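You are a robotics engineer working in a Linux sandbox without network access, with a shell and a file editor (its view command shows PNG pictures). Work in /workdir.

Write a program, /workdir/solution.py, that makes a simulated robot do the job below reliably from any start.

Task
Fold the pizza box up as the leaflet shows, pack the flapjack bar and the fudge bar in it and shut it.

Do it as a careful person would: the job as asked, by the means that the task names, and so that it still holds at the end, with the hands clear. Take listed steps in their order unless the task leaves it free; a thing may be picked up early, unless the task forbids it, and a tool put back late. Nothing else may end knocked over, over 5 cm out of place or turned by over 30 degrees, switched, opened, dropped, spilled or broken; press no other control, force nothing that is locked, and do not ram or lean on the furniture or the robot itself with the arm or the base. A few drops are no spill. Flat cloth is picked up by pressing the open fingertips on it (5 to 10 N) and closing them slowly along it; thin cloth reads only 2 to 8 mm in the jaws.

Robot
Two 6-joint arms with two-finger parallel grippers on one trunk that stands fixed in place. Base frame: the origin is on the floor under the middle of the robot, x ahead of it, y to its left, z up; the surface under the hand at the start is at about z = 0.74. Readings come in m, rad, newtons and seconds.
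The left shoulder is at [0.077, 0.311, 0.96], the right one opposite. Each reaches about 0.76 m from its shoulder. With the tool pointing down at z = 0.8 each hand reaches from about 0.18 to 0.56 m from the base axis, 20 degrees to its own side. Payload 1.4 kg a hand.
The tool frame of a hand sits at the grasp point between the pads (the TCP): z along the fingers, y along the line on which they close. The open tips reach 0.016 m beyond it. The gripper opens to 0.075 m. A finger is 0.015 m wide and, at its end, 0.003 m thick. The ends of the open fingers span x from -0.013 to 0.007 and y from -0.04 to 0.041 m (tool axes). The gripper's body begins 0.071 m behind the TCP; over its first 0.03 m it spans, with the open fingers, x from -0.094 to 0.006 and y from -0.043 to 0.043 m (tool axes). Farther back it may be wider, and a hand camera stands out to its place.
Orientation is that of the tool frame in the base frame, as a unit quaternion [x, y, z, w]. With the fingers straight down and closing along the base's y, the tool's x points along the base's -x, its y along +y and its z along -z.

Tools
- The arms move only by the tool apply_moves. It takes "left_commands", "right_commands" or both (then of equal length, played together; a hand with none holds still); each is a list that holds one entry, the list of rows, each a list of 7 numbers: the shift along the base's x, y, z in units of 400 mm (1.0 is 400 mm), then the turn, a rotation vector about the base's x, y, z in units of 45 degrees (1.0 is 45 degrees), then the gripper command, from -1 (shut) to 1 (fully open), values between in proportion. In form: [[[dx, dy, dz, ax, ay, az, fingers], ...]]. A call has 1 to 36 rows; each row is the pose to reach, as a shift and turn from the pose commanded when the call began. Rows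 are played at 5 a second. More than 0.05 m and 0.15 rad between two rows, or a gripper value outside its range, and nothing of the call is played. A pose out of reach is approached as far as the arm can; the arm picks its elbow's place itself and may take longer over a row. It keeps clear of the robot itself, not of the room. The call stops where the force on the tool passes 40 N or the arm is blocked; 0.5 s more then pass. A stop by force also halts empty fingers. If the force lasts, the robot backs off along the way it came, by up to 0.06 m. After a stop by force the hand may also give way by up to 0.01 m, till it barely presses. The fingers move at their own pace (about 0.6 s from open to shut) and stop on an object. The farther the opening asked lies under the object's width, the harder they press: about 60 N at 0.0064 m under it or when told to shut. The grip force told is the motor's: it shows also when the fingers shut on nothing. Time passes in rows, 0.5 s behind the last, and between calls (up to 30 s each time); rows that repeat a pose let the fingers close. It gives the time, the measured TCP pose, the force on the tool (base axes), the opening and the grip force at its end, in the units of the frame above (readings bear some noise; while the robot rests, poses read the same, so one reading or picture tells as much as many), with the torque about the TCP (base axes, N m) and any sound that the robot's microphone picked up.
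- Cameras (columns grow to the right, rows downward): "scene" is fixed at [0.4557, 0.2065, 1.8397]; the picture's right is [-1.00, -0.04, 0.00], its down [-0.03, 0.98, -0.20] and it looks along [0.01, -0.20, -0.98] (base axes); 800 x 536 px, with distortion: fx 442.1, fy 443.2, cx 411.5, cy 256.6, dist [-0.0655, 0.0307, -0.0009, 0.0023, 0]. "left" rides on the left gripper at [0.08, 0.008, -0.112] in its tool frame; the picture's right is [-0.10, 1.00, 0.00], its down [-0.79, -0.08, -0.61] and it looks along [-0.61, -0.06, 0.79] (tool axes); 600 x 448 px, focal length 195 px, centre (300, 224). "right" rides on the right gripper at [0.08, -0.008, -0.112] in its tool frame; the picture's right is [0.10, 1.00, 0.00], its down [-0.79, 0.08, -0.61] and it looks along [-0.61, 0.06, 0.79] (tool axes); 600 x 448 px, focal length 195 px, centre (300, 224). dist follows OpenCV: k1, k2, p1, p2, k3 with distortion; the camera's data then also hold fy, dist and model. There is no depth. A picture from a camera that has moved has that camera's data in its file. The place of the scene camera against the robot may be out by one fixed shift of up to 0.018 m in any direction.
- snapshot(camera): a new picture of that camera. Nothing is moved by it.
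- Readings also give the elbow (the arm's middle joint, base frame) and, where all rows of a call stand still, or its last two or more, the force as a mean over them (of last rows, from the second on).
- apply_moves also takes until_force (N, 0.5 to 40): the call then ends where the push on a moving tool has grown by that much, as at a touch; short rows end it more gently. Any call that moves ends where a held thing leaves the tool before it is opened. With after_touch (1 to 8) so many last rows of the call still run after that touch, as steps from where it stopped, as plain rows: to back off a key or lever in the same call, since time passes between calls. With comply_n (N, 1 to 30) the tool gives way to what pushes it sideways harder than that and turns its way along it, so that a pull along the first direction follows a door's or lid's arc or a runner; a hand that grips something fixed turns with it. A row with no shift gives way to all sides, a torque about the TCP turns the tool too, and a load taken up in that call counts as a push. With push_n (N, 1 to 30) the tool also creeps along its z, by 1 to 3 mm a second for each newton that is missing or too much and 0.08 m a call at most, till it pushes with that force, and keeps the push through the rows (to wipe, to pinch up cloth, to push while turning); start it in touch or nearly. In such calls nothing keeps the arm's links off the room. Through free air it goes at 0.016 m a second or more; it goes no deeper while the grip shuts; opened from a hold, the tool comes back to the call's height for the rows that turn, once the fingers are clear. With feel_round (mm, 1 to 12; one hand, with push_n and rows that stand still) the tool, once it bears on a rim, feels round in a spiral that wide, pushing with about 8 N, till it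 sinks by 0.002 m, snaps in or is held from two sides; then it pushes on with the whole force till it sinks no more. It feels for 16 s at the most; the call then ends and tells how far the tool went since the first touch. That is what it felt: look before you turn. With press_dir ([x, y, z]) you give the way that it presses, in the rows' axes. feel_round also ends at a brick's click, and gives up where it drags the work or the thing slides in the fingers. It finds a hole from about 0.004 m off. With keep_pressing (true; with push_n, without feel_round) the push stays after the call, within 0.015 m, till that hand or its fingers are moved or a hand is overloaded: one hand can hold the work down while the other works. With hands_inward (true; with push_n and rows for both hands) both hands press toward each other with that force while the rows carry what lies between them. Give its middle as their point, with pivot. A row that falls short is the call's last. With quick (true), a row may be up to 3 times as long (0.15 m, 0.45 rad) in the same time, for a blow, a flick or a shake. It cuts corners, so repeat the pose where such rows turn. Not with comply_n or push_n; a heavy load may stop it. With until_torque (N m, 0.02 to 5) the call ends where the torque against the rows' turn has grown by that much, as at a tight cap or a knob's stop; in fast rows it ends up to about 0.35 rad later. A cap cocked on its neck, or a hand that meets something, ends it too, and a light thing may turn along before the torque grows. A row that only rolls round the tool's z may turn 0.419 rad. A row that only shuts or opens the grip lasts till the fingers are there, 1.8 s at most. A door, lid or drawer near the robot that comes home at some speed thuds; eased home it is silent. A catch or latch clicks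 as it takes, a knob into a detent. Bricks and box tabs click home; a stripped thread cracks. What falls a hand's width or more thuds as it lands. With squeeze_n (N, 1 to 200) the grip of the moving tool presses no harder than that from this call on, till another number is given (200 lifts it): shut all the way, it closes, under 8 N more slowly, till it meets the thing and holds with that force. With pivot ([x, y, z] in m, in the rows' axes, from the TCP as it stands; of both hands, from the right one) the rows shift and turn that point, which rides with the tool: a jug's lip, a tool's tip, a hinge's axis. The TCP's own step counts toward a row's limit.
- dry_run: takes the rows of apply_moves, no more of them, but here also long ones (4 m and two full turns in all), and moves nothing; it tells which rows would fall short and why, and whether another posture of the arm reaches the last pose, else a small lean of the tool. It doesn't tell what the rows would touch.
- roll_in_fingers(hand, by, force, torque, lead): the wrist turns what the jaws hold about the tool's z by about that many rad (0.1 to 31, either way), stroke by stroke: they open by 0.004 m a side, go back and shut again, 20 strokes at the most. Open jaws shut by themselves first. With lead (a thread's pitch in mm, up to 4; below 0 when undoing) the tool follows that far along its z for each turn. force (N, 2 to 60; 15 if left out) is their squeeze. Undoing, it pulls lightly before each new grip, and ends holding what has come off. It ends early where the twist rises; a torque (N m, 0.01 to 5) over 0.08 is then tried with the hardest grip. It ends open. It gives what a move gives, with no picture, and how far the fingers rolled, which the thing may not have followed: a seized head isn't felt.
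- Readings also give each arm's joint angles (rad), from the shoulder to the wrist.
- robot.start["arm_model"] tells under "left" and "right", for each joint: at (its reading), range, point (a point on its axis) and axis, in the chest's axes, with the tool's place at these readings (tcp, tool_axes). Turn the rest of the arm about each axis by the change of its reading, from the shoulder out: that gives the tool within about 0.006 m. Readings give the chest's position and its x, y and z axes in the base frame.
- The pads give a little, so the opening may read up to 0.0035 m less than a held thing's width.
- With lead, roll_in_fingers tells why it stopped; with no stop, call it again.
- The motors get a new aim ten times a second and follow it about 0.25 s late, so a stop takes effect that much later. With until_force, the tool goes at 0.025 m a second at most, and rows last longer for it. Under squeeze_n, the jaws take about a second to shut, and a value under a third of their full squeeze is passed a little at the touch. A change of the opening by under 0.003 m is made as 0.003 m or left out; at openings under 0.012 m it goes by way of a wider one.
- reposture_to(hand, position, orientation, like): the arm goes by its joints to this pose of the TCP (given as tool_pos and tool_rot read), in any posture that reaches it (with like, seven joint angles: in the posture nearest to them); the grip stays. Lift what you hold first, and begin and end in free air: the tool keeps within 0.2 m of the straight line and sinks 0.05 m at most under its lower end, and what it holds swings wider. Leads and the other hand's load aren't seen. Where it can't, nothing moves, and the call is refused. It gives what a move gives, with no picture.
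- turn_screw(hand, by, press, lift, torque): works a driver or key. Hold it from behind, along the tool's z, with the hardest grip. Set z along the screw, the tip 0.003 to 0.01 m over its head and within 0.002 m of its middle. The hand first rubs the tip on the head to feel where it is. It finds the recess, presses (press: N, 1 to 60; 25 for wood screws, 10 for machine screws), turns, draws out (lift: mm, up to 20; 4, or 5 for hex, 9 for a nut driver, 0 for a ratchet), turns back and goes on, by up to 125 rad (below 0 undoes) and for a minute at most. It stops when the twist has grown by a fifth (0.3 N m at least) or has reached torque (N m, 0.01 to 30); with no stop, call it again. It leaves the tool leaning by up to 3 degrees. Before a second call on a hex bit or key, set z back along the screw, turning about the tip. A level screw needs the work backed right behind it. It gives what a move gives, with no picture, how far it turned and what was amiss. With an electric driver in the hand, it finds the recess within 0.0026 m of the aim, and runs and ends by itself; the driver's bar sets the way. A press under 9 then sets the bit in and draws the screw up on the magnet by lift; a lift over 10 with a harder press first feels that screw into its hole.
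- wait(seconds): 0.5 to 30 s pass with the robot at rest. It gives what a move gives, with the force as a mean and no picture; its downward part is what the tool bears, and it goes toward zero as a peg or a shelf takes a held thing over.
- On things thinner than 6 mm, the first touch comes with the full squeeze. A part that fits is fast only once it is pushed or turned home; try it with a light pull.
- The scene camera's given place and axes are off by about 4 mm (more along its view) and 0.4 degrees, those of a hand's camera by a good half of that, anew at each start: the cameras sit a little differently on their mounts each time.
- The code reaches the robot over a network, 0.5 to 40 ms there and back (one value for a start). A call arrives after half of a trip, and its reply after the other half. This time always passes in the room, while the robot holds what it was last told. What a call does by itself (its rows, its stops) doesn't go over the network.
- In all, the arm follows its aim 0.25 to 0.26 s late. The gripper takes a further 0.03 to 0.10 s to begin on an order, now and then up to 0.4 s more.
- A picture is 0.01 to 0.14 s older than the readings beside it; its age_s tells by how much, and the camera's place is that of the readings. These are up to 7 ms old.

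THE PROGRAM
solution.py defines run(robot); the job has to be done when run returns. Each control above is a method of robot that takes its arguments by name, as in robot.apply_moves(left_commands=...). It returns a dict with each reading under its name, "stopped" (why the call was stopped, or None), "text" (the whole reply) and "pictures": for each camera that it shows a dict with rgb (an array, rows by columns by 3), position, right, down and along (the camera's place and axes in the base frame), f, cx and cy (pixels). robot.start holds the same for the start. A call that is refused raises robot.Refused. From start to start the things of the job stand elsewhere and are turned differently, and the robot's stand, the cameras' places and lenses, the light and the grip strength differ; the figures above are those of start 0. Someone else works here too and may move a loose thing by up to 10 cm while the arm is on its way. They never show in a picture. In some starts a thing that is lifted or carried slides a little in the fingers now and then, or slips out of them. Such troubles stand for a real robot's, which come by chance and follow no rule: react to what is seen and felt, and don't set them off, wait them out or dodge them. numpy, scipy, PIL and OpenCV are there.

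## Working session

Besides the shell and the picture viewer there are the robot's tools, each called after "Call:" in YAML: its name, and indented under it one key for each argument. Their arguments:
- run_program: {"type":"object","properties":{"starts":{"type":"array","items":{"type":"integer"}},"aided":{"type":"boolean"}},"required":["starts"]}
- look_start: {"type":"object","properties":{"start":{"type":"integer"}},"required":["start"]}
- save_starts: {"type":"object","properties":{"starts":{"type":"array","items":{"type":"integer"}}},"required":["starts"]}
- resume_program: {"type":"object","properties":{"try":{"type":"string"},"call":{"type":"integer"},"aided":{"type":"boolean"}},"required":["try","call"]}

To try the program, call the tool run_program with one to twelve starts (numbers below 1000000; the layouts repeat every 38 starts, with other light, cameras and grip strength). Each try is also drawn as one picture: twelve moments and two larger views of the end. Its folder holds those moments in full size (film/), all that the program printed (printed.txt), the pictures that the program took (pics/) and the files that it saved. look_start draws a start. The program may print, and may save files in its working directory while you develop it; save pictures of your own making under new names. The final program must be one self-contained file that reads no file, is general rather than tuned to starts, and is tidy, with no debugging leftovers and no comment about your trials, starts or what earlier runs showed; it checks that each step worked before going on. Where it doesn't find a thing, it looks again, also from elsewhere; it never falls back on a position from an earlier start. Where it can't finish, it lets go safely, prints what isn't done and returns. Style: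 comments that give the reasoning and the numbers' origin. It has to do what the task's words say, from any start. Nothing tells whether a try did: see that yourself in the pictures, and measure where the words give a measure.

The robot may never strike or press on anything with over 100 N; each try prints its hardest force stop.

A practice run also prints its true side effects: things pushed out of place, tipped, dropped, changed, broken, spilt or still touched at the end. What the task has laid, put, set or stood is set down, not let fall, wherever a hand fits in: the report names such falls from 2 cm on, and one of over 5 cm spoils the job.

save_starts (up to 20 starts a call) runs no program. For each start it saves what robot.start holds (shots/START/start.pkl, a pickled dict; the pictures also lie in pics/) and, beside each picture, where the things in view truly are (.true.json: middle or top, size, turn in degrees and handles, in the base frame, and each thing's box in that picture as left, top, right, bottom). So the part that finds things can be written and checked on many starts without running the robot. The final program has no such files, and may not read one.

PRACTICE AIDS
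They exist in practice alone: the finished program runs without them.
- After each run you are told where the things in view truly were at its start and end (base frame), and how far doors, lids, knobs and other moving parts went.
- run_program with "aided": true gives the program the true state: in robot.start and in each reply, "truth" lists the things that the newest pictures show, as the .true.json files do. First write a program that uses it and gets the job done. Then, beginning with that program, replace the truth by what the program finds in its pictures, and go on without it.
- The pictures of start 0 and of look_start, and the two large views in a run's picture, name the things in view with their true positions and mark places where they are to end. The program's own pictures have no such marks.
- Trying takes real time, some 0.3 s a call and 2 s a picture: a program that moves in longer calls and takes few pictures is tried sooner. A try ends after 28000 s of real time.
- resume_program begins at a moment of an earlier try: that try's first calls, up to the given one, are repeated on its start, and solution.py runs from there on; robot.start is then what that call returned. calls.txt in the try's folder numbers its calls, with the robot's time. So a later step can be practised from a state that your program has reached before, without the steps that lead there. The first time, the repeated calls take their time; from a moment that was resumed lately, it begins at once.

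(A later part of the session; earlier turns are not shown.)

```bash
cd /workdir; cat src/c_tour.py src/e_watch.py src/g_place.py dev/dbg.py
```

```text
# ---------------------------------------------------------------- finding things in the scene picture
CELL = 4.0
MAP_X, MAP_Y = np.arange(-100, 1000, CELL), np.arange(-800, 600, CELL)
BARS = ('flapjack', 'fudge')
BAR = np.array([110.0, 48.0, 17.0])
SHEET = np.array([420.0, 135.0, 265.0])


def band(vw, hue, half, sat):
    """How surely each pixel has this hue (degrees, in View's sense) and at least this saturation."""
    return (ramp(-abs(wrap(vw.h - hue)), -half - 6, -half + 6) * ramp(vw.sat, 0.7 * sat, 1.2 * sat) * ramp(vw.val, 35, 60)).astype(np.float32)


def colours(vw):
    return {'table': band(vw, vw.hue - 58, 32, 0.16), 'floor': band(vw, vw.hue + 34, 15, 0.33) * (1 - ramp(vw.sat, 0.8, 1.0)).astype(np.float32),
            'flapjack': band(vw, 82, 14, 0.85), 'fudge': band(vw, -130, 22, 0.38),
            'white': ((1 - ramp(vw.sat, 0.13, 0.2)) * ramp(vw.val, 105, 140)).astype(np.float32)}


def lookup(vw, image, P):
    """The image's values at points of the room; 0 outside the picture."""
    flat = P.reshape(-1, P.shape[-2], 3)
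    q = vw.px(flat)
    return (bil(image, q) * (vw.inside(q) & ((flat - vw.p) @ vw.R[:, 2] > 30))).reshape(P.shape[:-1]).astype(np.float32)


def from_above(vw, image, z=TABLE):
    x, y = np.meshgrid(MAP_X, MAP_Y, indexing='ij')
    return lookup(vw, image, np.stack([x, y, 0 * x + z], -1))


def stencil(polygons, yaw, half):
    out = np.zeros((2 * half + 1, 2 * half + 1), np.uint8)
    for P in polygons:
        q = (np.asarray(P) @ rot(Z, yaw)[:2, :2].T / CELL + half)[:, ::-1]
        cv2.fillPoly(out, [np.round(q * 16).astype(np.int32)], 1, shift=4)
    return out.astype(np.float32)


def best_place(score_at, yaws):
    best = (-np.inf,)
    for yaw in yaws:
        s = score_at(yaw)
        i, j = np.unravel_index(s.argmax(), s.shape)
        best = max(best, (float(s[i, j]), MAP_X[i], MAP_Y[j], float(yaw)))
    return best


def correlate(image, kernel):
    return cv2.filter2D(image, -1, kernel, borderType=cv2.BORDER_CONSTANT)


def find_box(vw, st, yaws):
    """Share of the box that shows, and its place and heading: card inside the outline that it has from this camera, none around it."""
    C = colours(vw)
    card, bare = from_above(vw, vw.card), from_above(vw, np.maximum(C['table'], C['floor']))

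    far = np.maximum(np.hypot(*np.meshgrid(MAP_X - st.c[0], MAP_Y - st.c[1], indexing='ij')) - 220, 0) / 400

    def score(yaw):
        F = State(st.c, rot(Z, yaw), st.ang).frames()
        corners = [F[n][1] + P @ F[n][0][:, :2].T - vw.p for n, P in zip(NAMES, POLY)]
        inner = stencil([(vw.p + P * (TABLE - vw.p[2]) / P[:, 2:] - st.c)[:, :2] for P in corners], 0, 110)
        rim = cv2.dilate(inner, np.ones((9, 9), np.uint8)) - inner
        return (correlate(card - 2 * bare, inner) - correlate(card, rim)) / inner.sum() - far

    rough = best_place(score, yaws)
    return best_place(score, rough[3] + np.arange(-6, 7, 1.5))


def rectangle(a, b):
    return [[(a / 2, b / 2), (-a / 2, b / 2), (-a / 2, -b / 2), (a / 2, -b / 2)]]


def find_bar(vw, name):
    """A bar shows as a frame of its own colour round a white label; seen at a slant, its near sides add to the frame."""
    C = colours(vw)
    own, white = (from_above(vw, C[k], TABLE + BAR[2]) for k in (name, 'white'))

    def score(yaw, side):
        shifts = np.linspace(0, side @ rot(Z, yaw)[:2, :2], 3)
        label, top = (stencil(rectangle(BAR[0] - a, BAR[1] - b), yaw, 30) for a, b in ((26, 18), (0, 0)))
        whole, wider = (stencil(np.add(rectangle(BAR[0] + m, BAR[1] + m), shifts[:, None]), yaw, 30) for m in (0, 30))
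        frame = top - label
        return np.minimum(correlate(own, (2 * frame - label - 0.7 * (wider - whole)) / frame.sum()) / 2,
                          correlate(white, label / label.sum()) + 0.5)

    _, x, y, yaw = best_place(lambda a: score(a, np.zeros(2)), np.arange(0, 180, 10))
    side = (vw.p[:2] - [x, y]) * BAR[2] / max(vw.p[2] - TABLE, 60)
    return best_place(lambda a: score(a, side), yaw + np.arange(-14, 15, 2))


def find_edge(views):
    """The table's near edge as (heading of its inward normal, distance from the origin): table beyond, floor before."""
    table, floor = (np.max([from_above(vw, colours(vw)[k]) for vw in views], axis=0) for k in ('table', 'floor'))
    x, y = np.meshgrid(MAP_X, MAP_Y, indexing='ij')
    near = (np.hypot(x - 300, y) < 600)
    best = (-np.inf,)
    for az in np.arange(-90, 90, 0.5):
        n = heading(az)
        k = ((x * n[0] + y * n[1])[near] / 2 + 500).astype(int)
        a, b = (np.convolve(np.bincount(k, m[near], 1100), np.ones(20))[:1100] for m in (table, floor))
        s = np.minimum(a[20:] - a[:-20], 2 * (b[:-20] - b[20:]))
        best = max(best, (float(s.max()), float(az), (s.argmax() + 1 - 500) * 2.0))
    return best


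def find_leaflet(vw):
    """Middle of the sheet's foot and the heading in which it leans back: white within its outline, none outside."""
    C = colours(vw)
    image = cv2.GaussianBlur(C['white'] - C['table'] - 0.3 * vw.card, (0, 0), 1.0)
    a, b = np.linspace(-0.47, 0.47, 14), np.linspace(0.04, 0.96, 8)

    def outline_points(m):
        s, t = m / SHEET[0], m / 297
        return np.r_[np.c_[a, 0 * a - t], np.c_[0 * b + 0.5 + s, b], np.c_[0 * b - 0.5 - s, b]]

    def score(poses, m):
        def at(ab):
            back = np.c_[np.cos(np.radians(poses[:, 2])), np.sin(np.radians(poses[:, 2]))][:, None]
            xy = poses[:, None, :2] + back * ab[:, 1:] * SHEET[1] + back[..., ::-1] * [-1, 1] * ab[:, :1] * SHEET[0]
            return lookup(vw, image, np.dstack([xy, 0 * xy[..., 0] + TABLE + ab[:, 1] * SHEET[2]]))
        return (at(outline_points(-m)) - at(outline_points(m))).mean(1) + 0.5 * at(outline_points(-60)).mean(1)

    def grid(*ranges):
        return np.stack(np.meshgrid(*ranges), -1).reshape(-1, 3)

    poses = grid(np.arange(250, 900, 25.), np.arange(-650, 400, 25.), np.arange(-100, 60, 8.))
    found = []
    for pose in poses[np.argsort(-score(poses, 25))[:12]]:
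        for step, m in ((6, 12), (2, 5)):
            r = np.arange(-3, 4.) * step
            near = pose + grid(r, r, r / 4)
            s = score(near, m)
            pose = near[s.argmax()]
        found.append((float(s.max()), *pose))
    return max(found)
# ---------------------------------------------------------------- keeping track of the box
CAMERA,GAZES=np.array([80.,0,-112]),np.array([unit(v) for v in([-0.2,0,0.98],[-0.33,0.4,0.87],[-0.33,-0.4,0.87])])
def place_of(st): return np.array([*st.c[:2],azimuth(st.R[:,0])])
def placed(st,place): return State([*place[:2],TABLE],rot(Z,place[2]),st.ang)
def way(a,b):
    """The change of place and heading from a to b."""
    return np.array([b[0]-a[0],b[1]-a[1],wrap(b[2]-a[2])])
def leaning(h,p,tilt,side,roll):
    """Tool axes at p: fingers tilted away from the shoulder, tilted sideways, and rolled."""
    az=azimuth(p-shoulder(h)); return rot(heading(az),side)@pointing(az,tilt,roll)
def observe(b,camera,steady=True,options=({},)):
    """Take a picture and bring the belief up to date. Each option gives the ranges that some creases may now have; the one that fits best is taken.
    With `steady`, a box that has moved ends the step, whose plan no longer holds."""
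    before=b.est.box(); vw=b.vw=b.look(camera); prior=b.est; prior.loosen(creases=0.7); found=[]
    for wide in(False,True):
        for ranges in(*options,*(d for d in b.doubts if d not in options)):
            est=copy.deepcopy(prior)
            for name,(low,high) in ranges.items(): est.expect(name,(low+high)/2,(high-low)/4.5+1)
            if wide: est.loosen(place=15,yaw=5,creases=5)
            seen=est.see(vw,(30,20,12,8,5,4,3),tries=8) if wide else est.see(vw)
            found.append((vw.score if seen else -1e6*(1+(seen is False))-len(found),seen,est))
            if seen and vw.share>0.88 and vw.miss<0.07*vw.count: break
        _,seen,b.est=max(found,key=lambda f:f[0])
        if seen is not False: break
    record(b,vw,seen); st=b.est.box()
    if seen is False: raise Lost('the box is not as expected')
    if steady and np.linalg.norm(way(place_of(before),place_of(st))*[1,1,3])>25: raise Stuck('the box has moved')
    if steady and max(abs(st.ang[n]-before.ang[n]) for n in HINGES)>25: raise Stuck('a crease has given way')
    return st
def go_to_view(b,h,target,rolls=(-100,100),eyes=(),near=None):
    """Bring the hand's camera to where the target shows above the fingers, away from the places in `eyes`, or near a given one."""
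    card=Card(b.est.box()); other=b.bulk(OTHER[h])
    def pose(dx,dy,z,*lean):
        p=np.array([target[0]+dx,target[1]+dy,TABLE+z]); return Pt(p,leaning(h,p,*lean),OPEN)
    def score(*x):
        pt=pose(*x); eye=pt.point(CAMERA); sight=(target-eye)@pt.R; off=np.degrees(np.arccos(min((GAZES[:1 if near is None else 3]@unit(sight)).max(),1)))
        novel=min([np.linalg.norm(eye-e) for e in eyes]+[150]) if near is None else -2*np.linalg.norm(eye-near)
        return min(b.spare(h,pt,card,None,other),22)-0.25*max(off-8,0)-0.5*max(off-16,0)*(near is not None)-0.04*abs(np.linalg.norm(sight)-220)-0.05*np.hypot(*x[3:5])+0.08*novel
    b.travel(h,pose(*search(score,(-200,200),(-200,200),(70,190),(-15,45),(-25,25),rolls)[1]))
def panel_middle(st,name):
    R,t=st.frames()[name]; return t+R[:,:2]@POLY[NAMES.index(name)].mean(0)
def review(b,h):
    """See which of the outcomes (options as for observe) a step has had; look from elsewhere while a crease is unclear."""
    options=b.outcomes or({},); b.est.loosen(place=6,yaw=2,creases=1.5); eyes=[]; st=observe(b,h,False,options); b.outcomes=()
    for _ in range(4):
        unsure=[n for n in options[0] if b.est.doubt(n)>(4 if len(eyes)<2 else 7) and n!='top']
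        if not unsure: break
        eyes.append(b.vw.p); go_to_view(b,h,panel_middle(st,max(unsure,key=b.est.doubt)),eyes=eyes); st=observe(b,h,False)
    return st
def take_stock(b):
    """See what has come of a step that was broken off."""
    target=panel_middle(b.est.box(),next(iter(b.outcomes[0]),'base')); h='left' if target[1]>0 else 'right'
    b.travel(OTHER[h],rest_pose(OTHER[h])); go_to_view(b,h,target); b.est.loosen(place=10,yaw=4); review(b,h)
def scene_views(b):
    """Pictures of the scene camera, with the arms swung further aside each time, as they may hide what is looked for."""
    for swing in(20,65,-10):
        for h in HANDS:
            pt=rest_pose(h,swing)
            if np.linalg.norm(b.aim[h].tcp-pt.tcp)>5: b.go(h,pt,free=True)
        yield b.look('scene')
def calibrate(b,hands=HANDS):
    """Two pictures of the box with the wrist rolled either way tell a hand's errors from its camera's."""
    views=[]
    for h in hands:
        for rolls in((-75,-30),(30,75)):
            st=b.est.box(); go_to_view(b,h,st.c+st.R[:,0]*(50 if h=='left' else -60),rolls); seen=b.est.see(vw:=b.look(h),(30,20,12,8,5,4,3),tries=10); record(b,vw,seen); views.append(vw)
        b.travel(h,rest_pose(h))
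    return views
def survey(b):
    """Find the blank, the bars, the leaflet and the table's edge."""
    finders={'blank':(0.6,lambda vw:find_box(vw,b.est.box(),np.arange(0,360,8))),'leaflet':(0.9,find_leaflet),**{n:(0.5,lambda vw,n=n:find_bar(vw,n)) for n in BARS}}
    found={n:(-np.inf,) for n in finders}; views=[]; b.est.locate((400,-130,0),30)
    for vw in scene_views(b):
        views.append(vw)
        for n,(enough,find) in finders.items():
            if found[n][0]<enough: found[n]=max(found[n],find(vw))
        if all(found[n][0]>=finders[n][0] for n in finders): break
    log('survey',len(views),*('%s %.2f %s'%(n[:4],v[0],I(v[1:])) for n,v in found.items()))
    if found['blank'][0]<0.15: raise Stuck('the blank was not found')
    views+=[b.look(h) for h in HANDS]; b.est.locate(found['blank'][1:],8)
    b.room=Room(find_edge(views)[1:],found['leaflet'][1:],{n:found[n][1:] for n in BARS if found[n][0]>0.25})
    b.est.see(views[-3]); record(b,views[-3],None); views=views[:-2]+calibrate(b); b.room.edge=find_edge(views)[1:]; log('edge',I(b.room.edge))
    for n in list(b.room.bars): b.room.bars[n]=max(find_bar(b.est.view('scene',vw.pic,None),n) for vw in views if vw.name=='scene')[1:]
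def refind(b):
    """With the arms out of the way, find the box wherever it has got to, then see it from near."""
    st=b.est.box(); best=(-np.inf,)
    for vw in scene_views(b):
        for ranges in(*(b.outcomes or[{}]),*b.doubts):
            guess=st.copy(); guess.ang.update({n:np.mean(r) for n,r in ranges.items()})
            best=max(best,(*find_box(vw,guess,place_of(st)[2]+np.arange(-48,49,8)),ranges),key=lambda f:f[0])
        if best[0]>0.5: break
    log('refind %.2f'%best[0],I(best[1:4]),best[4])
    for n,free in zip(HINGES,b.est.free):
        low,high=best[4].get(n,(st.ang[n]-7,st.ang[n]+7))
        if free and abs(low+high)>6: b.est.expect(n,(low+high)/2,(high-low)/4.5+1)
    if best[0]>0.1: b.est.locate(best[1:4],8)
    calibrate(b,['right'])
# ---------------------------------------------------------------- moving the box about
SIDES=('side+','side-')
def wall_pose(st,name,h,sign,along,pitch,slant,w=30,up=0):
    """The jaws astride a standing wall, 17 mm down from its top."""
    a=st.ang[name]; return Jaws(st,name,h,sign,along,pitch).pose(0,arc(36,a)+[0,up],a-90+slant,w)
def handles(st): return [n for n in SIDES if st.ang[n]>50]
def plan_shift(b,st,goal,draws=100):
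    """The best grip on a side wall for the way to the goal, or for as much of it as one grip can do."""
    here=place_of(st); best=(-np.inf,)
    for part in(1,0.7,0.45,0.25):
        states=[st,placed(st,here+way(here,goal)*part)]; cards=[Card(s) for s in states]
        def score(name,*how):
            keys=[(wall_pose(s,name,*how,up=up),c,(name,)) for up in(0,45) for s,c in zip(states,cards)]
            return rate(b,how[0],keys)-0.05*abs(how[3])-0.25*abs(how[4])-0.03*abs(how[2])
        value,how=search(score,handles(st),list(HANDS),[1,-1],(-55,55),(-45,45),(-15,20),draws=2*draws)
        best=max(best,(min(value,3)+part,how,part),key=lambda f:f[0])
        if value>3: break
    return best
def drag(b,h,start,end,press,above=14):
    """Come down from `above`, and slide the fingertips along with this press. Returns how far they went."""
    shift=follow(b,h,[start.but(Z*above)],step=14); push=(0.55*unit(end.point()-start.point())-Z)*press
    down=start.but(shift*0.7,f=-Z*press); b.go(h,down,down,step=6); before=b.here(h).point(start.at); rep(b,h,'on')
    last=end.but(shift*0.7,f=push); b.go(h,down.but(f=push),last,last,step=12); behind=(end.point()-b.here(h).point(end.at))*[1,1,0]
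    if 8<np.linalg.norm(behind)<35: b.go(h,*[last.but(behind)]*2,step=8)
    moved=b.here(h).point(start.at)-before; rep(b,h,'dragged')
    b.go(h,b.here(h).but(Z*5,w=0),b.here(h).but(Z*60,w=0),step=14); return moved
def plan_slide(b,st,goal,draws=100):
    """The flat blank is slid by the middle of its area, 65 mm behind the middle of the floor, so that it hardly turns."""
    there=placed(st,[*goal[:2],place_of(st)[2]]); cards=[Card(st),Card(there)]
    def score(h,u,v,*lean):
        keys=[(hold_pose(s,h,u,v,0,*lean,up=up),c,('base','back')) for up in(0,50) for s,c in zip((st,there),cards)]
        return rate(b,h,keys)-0.05*np.hypot(*lean[:2])-0.01*abs(lean[2])-0.1*np.hypot(u+65,v)
    return *search(score,list(HANDS),(-120,0),(-50,50),(-20,45),(-30,30),(-100,100),draws=2*draws),there
def slide_blank(b,goal):
    value,(h,u,v,*lean),there=plan_slide(b,b.est.box(),goal); log('slide',I(place_of(b.est.box())),'->',I(goal),'%.0f'%value,h,I([u,v,*lean]))
    if value<-8: raise Stuck('no hand can slide the blank')
    make_way(b,OTHER[h]); b.travel(h,hold_pose(b.est.box(),h,u,v,0,*lean,up=60)); st=observe(b,h)
    b.outcomes=({},); moved=drag(b,h,*(hold_pose(s,h,u,v,0,*lean) for s in(st,there)),9)
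    b.est.locate(place_of(st)+moved*[1,1,0],12); review(b,h)
def shift_box(b,goal):
    """Slide the box to the goal by a side wall."""
    if not handles(b.est.box()): return slide_blank(b,goal)
    for _ in range(4):
        st=b.est.box()
        if np.linalg.norm(way(place_of(st),goal)*[1,1,3])<20: return
        value,how,part=plan_shift(b,st,goal); h=how[1]; log('shift',I(place_of(st)),'->',I(goal),fmt((value,how)),how[0],part)
        if value<-8: raise Stuck('no hand can take the box by a wall')
        make_way(b,OTHER[h]); let_go(b,h); b.travel(h,wall_pose(st,*how,w=45,up=45))
        st=observe(b,h); here=place_of(st); change=way(here,goal)*part; grasp=wall_pose(st,*how); shut=grasp.but(w=0)
        b.go(h,wall_pose(st,*how,w=45,up=45),grasp,step=14,free=True); b.play({h:between(grasp,shut,4)+[shut]*3},squeeze_n=12); rep(b,h,'grasp')
        states=[placed(st,here+change*t) for t in np.linspace(0,1,int(np.linalg.norm(change*[1,1,4])/14)+2)]
        b.outcomes=({},); arrived=b.play({h:[wall_pose(s,*how,w=0,up=4) for s in states]+[wall_pose(states[-1],*how,w=0)]*2}); rep(b,h,'there')
        end=states[-1] if arrived else min(states,key=lambda s:np.linalg.norm(wall_pose(s,*how).tcp-b.here(h).tcp))
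        b.go(h,wall_pose(end,*how,w=30),wall_pose(end,*how,w=45,up=45),step=12,squeeze_n=200,again=1,carry_on=True)
        b.est.locate(place_of(end),7); review(b,h)
def rim_points(st):
    """Points along all edges of the card, in the box's own frame."""
    F=frames(st.ang); return np.array([F[NAMES[int(i)]][1]+F[NAMES[int(i)]][0][:,:2]@(u,v) for i,u,v,_,_ in SAMP[::4]])
def elbow_room(b,points,place):
    """How far (mm) the card at this place keeps from the chest, the leaflet and each bar, and from hanging too far over the table's edge."""
    P=points@rot(Z,place[2]).T+[*place[:2],TABLE]; solid=beyond(P,b.room.solids()).min(0); edge=b.room.on_table(P)
    return np.r_[solid-[10,20,10,10][:len(solid)],edge.min()+65,edge[points[:,0]>-95].min()+25]
def find_place(b,st,step,now):
    """A place to which the box can be slid and where the step has more room than `now`. The likeliest places are tried first."""
    here=place_of(st); points=rim_points(st); tight=np.minimum(elbow_room(b,points,here)-3,0); best=(now+4,None); tried=[]
    places=PLACES if handles(st) else PLACES[PLACES[:,2]==60]*[1,1,0]+here*Z
    for place in places[np.argsort(step.unease(places)+(0.01 if handles(st) else 0.1)*np.linalg.norm((places-here)*[1,1,2],axis=1))]:
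        if any(np.linalg.norm((place-p)*[1,1,2.5])<38 for p in tried+[here]) or elbow_room(b,points,place).min()<0: continue
        if any((elbow_room(b,points,here+way(here,place)*t)<tight).any() for t in(0.5,0.25,0.75,0.12,0.37,0.62,0.87)): continue
        tried.append(place); best=max(best,(step.plan(b,placed(st,place),70)[0],place),key=lambda f:f[0])
        if best[0]>=step.good+3*(len(tried)<5) and best[1] is not None or len(tried)>=16: break
    log('  places',len(tried),'best %.0f'%best[0])
    return best[1]
PLACES=np.stack(np.meshgrid(np.arange(320,581,15.),np.arange(-230,71,15.),np.arange(15,126,7.5)),-1).reshape(-1,3)
def unease(u,middle,spread):
    """Ranks places by how far the box's point `u` along its length, and its heading, are from the middle of a region where the planners find most room."""
    def rank(places):
        a=np.radians(places[:,2]); return (((places+u*np.c_[np.cos(a),np.sin(a),0*a]-middle)/spread)**2).sum(1)
    return rank
FOR_TRAY,FOR_WINGS,FOR_LID=unease(0,(415,-70,75),(45,110,40)),unease(-240,(365,-150,55),(40,70,28)),unease(0,(430,-50,90),(80,120,15))
import pickle,builtins,os,time
np.set_printoptions(suppress=True,linewidth=200,precision=1)
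TRUE={'front':'front wall','top':'wall top','inner':'inner wall','back':'back wall','lid':'lid','flap':'lid flap','side+':'right side','side-':'left side','fear+':'right front ear','fear-':'left front ear','bear+':'right back ear','bear-':'left back ear','wing+':'right lid wing','wing-':'left lid wing'}
_f=open('out.txt','w')
_stuck=[0]
def log(*a): _stuck[0]+=a[:1]==('STUCK',); builtins.print(*a,file=_f,flush=True)
def I(v): return ','.join('%.0f'%x for x in np.ravel(v)).replace('-0','0')
def I1(v): return ','.join('%.1f'%x for x in np.ravel(v))
def fmt(r): return '%.0f:'%r[0]+','.join(x[0] if isinstance(x,str) else I(x) for x in r[1])
def tdict(r): return {t['name'].replace('pizza box ',''):t for t in r.get('truth',[])}
def tang(r):
    T=tdict(r); return {n:T[m]['now'] for n,m in TRUE.items() if m in T}
def truth_state(r):
    T=tdict(r)
    if 'pizza box' not in T: return None
    c=np.array(T['pizza box']['centre'])*1000; a=T['pizza box']['yaw']-90
    st=State([c[0],c[1],740],rot(Z,a),tang(r)); st.tilt=T['pizza box']['tilt']
    A=[];Bq=[]
    for n in('front','back','side+','side-'):
        if TRUE[n] in T: A.append([*PANELS[n][1],0]); Bq.append(np.array(T[TRUE[n]]['pivot'])*1000)
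    if len(A)>=3 and st.tilt<1:
        A=np.array(A+[[0,0,0]]);Bq=np.array(Bq+[c]); a=A[:,0]+1j*A[:,1]; b=Bq[:,0]+1j*Bq[:,1]
        th=np.angle(((b-b.mean())*np.conj(a-a.mean())).sum()); cc=b.mean()-a.mean()*np.exp(1j*th)
        st.c[:2]=cc.real,cc.imag; st.R=turn([0,0,th])
    return st
_was={}; _shot=[None]; _cnt=[0]; _priors=[]
def tell(r): _shot[0]=r; _priors.clear()
def tstr(r):
    st=truth_state(r); out=[]
    for k,v in tang(r).items():
        if abs(v-_was.get(k,0))>=1.5: out.append('%s=%.0f'%(k,v)); _was[k]=v
    if st:
        B=np.r_[st.c[:2],azimuth(st.R[:,0])]
        if (abs(B-_was.get('B',0))>[4,4,2]).any(): out.append('B'+I(B)); _was['B']=B
        if st.tilt: out.append('TILT%s'%st.tilt)
    return ' '.join(out)
def rep(b,h,tag='',at=None):
    st=b.est.box(); me=b.here(h); aim=b.aim[h]; at=aim.at if at is None else at
    loc=lambda p:(p-st.c)@st.R
    log('   ',tag,h[0],I(loc(me.point(at))),'e',I(loc(me.point(at))-loc(aim.point(at)) if getattr(b,'err_t',0)!=b.last['time_s'] else -b.err@st.R),'F',I(np.array(b.last[h+'_force'])@st.R),'w%.0f/%.0f'%(b.width(h),b.last[h+'_finger_force']),'|',tstr(b.last))
def draw(st,vw,sc=1):
    im=cv2.resize(vw.pic['rgb'][...,::-1],None,fx=sc,fy=sc); A=measure(st,vw,st.frames(),3)
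    if A is None: return im
    E,q,n,idx,sil,ppm,d,good=A
    for qq,s,g in zip(q,sil,good): cv2.circle(im,tuple(int(x) for x in (qq+0.5)*sc),1,((255,0,0) if s else (255,255,0)) if g else (0,0,255),-1)
    return im
_STD=('head pan','stops so far','stopped in row','time_s','left_','right_','chest','right joints','left joints')
_note0=Body.note
def _note(s):
    _note0(s)
    x=[l for l in s.last['text'].split('\n') if not l.startswith(_STD)]
    if x or s.last['stopped']: log('   !!',(s.last['stopped'] or '').replace('the force on the tool passed its','').replace('; the commanded p','|')[11:(170 if 'blocked' in (s.last['stopped'] or '') else 62)],[l.replace('hand out of reach, approached as far as the arm can','OOR')[:130] for l in x] or '')
Body.note=_note
_see0=Belief.see
def _see(s,vw,*a,**k):
    _priors.append((s.x.copy(),s.P.copy(),a,k)); return _see0(s,vw,*a,**k)
Belief.see=_see
def record(b,vw,seen):
    _cnt[0]+=1; st=b.est.box(); T=truth_state(_shot[0]); bad=[]
    vw.p,vw.R=b.est.camera(vw.name,vw.pic,vw.tool,b.est.x)
    if T:
        d=way(place_of(T),place_of(st))
        if (abs(d)>[9,9,2]).any(): bad.append('B'+I(d))
    bad+=['%s:%.0f~%.0f'%(n,st.ang[n],b.est.doubt(n)) for n,a in tang(_shot[0]).items() if abs(st.ang[n]-a)>(4.5 if n not in('top','inner') else 12)]
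    im=draw(st,vw); cv2.putText(im,'v%d'%_cnt[0],(250,16),0,0.55,(0,255,255),1); cv2.imwrite('v%03d_%s.jpg'%(_cnt[0],vw.name),im,[1,80])
    pickle.dump((vw.name,{**vw.pic,'rgb':cv2.imencode('.png',vw.pic['rgb'])[1],'grey':cv2.imencode('.png',(vw.grey*255).astype(np.uint8))[1],'edge':b.room.edge},vw.tool,[(x,P.astype(np.float32),a,k) for x,P,a,k in _priors[:3]],T and(place_of(T),T.ang)),open('v%03d.pkl'%_cnt[0],'wb'))
    log('  v%d%s'%(_cnt[0],vw.name[0]),{True:'',False:'FAIL',None:'none'}[seen],'%.2f/%d'%(getattr(vw,'share',0),getattr(vw,'count',0)),tstr(_shot[0]) if T else '~'+bstr(st),'ERR '+' '.join(bad) if bad else '')
_bel={}
def bstr(st):
    out=[]
    for k,v in st.ang.items():
        if abs(v-_bel.get(k,0))>=2.5: out.append('%s=%.0f'%(k,v)); _bel[k]=v
    if (abs(place_of(st)-_bel.get('B',0))>[5,5,2]).any(): out.append('B'+I(place_of(st))); _bel['B']=place_of(st)
    return ' '.join(out)
_n=[0]
def told(b,step,plan):
    log('#%s'%step.name,fmt(plan) if len(plan)>1 and plan[1] else plan[0],'hold '+I(plan[2]) if len(plan)>2 and plan[2] else '','t%.0f cpu%.0f'%(b.last['time_s'],time.process_time()))
_take0=take_step
def take_step(b,step):
    if b.tries[step.name]>=5 or _stuck[0]>=7: log('GIVE UP',step.name); b.tries[step.name]=9; return
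    _n[0]+=1; save(b,str(_n[0])); log('@%d %s'%(_n[0],b.last['time_s'])); _take0(b,step)
def save(b,name):
    d={k:v for k,v in b.__dict__.items() if k not in('robot','last','vw')}; est=d.pop('est'); aim=d.pop('aim'); d['room']=d['room'].__dict__
    pickle.dump((d,est.__dict__,{h:a.__dict__ for h,a in aim.items()}),open('ck_%s.pkl'%name,'wb'))
def load(robot,path):
    b=Body.__new__(Body); d,e,aim=pickle.load(open(path,'rb')); b.outcomes=(); b.cargo={}; b.checked=False; b.cleared=set(); b.__dict__.update(d); b.robot=robot; b.last=robot.start
    r=Room.__new__(Room); r.keep_out=[]; r.__dict__.update(b.room); b.room=r
    b.est=Belief.__new__(Belief); b.est.__dict__.update(e); b.aim={}
    for h,a in aim.items(): b.aim[h]=Pt.__new__(Pt); b.aim[h].__dict__.update(a)
    return b
def resume(robot,run,n):
    'run: folder name'
    global survey
    import glob
    b=load(robot,'/workdir/runs/%s/ck_%d.pkl'%(run,n)); survey=lambda b:None; _n[0]=n-1; return b
def tbar(name):
    t=tdict(_shot[0]).get(name+' bar'); return 'true '+I([*np.array(t['centre'])*1000,t['yaw'],t.get('tilt',0)]) if t else ''
def auto(robot,*runs):
    'resume from the checkpoint whose time matches'
    import glob
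    for d in sorted(sum((glob.glob('/workdir/runs/%s*'%r) for r in runs),[])):
        if not os.path.exists(d+'/out.txt') or os.path.samefile(d,'.'): continue
        m=[int(l[1:].split()[0]) for l in open(d+'/out.txt') if l[0]=='@' and abs(float(l.split()[1])-robot.start['time_s'])<0.15]
        if m: log('resumed',d,m[0]); return resume(robot,os.path.basename(d),m[0])
    raise SystemExit('no checkpoint')
def only(robot,runs,n=1,until=lambda b:False):
    'resume and do n steps'
    global next_step
    b=auto(robot,*runs); first=_n[0]; ns=next_step
    next_step=lambda b:None if _n[0]>=first+n or until(b) else ns(b)
    work(b)
```

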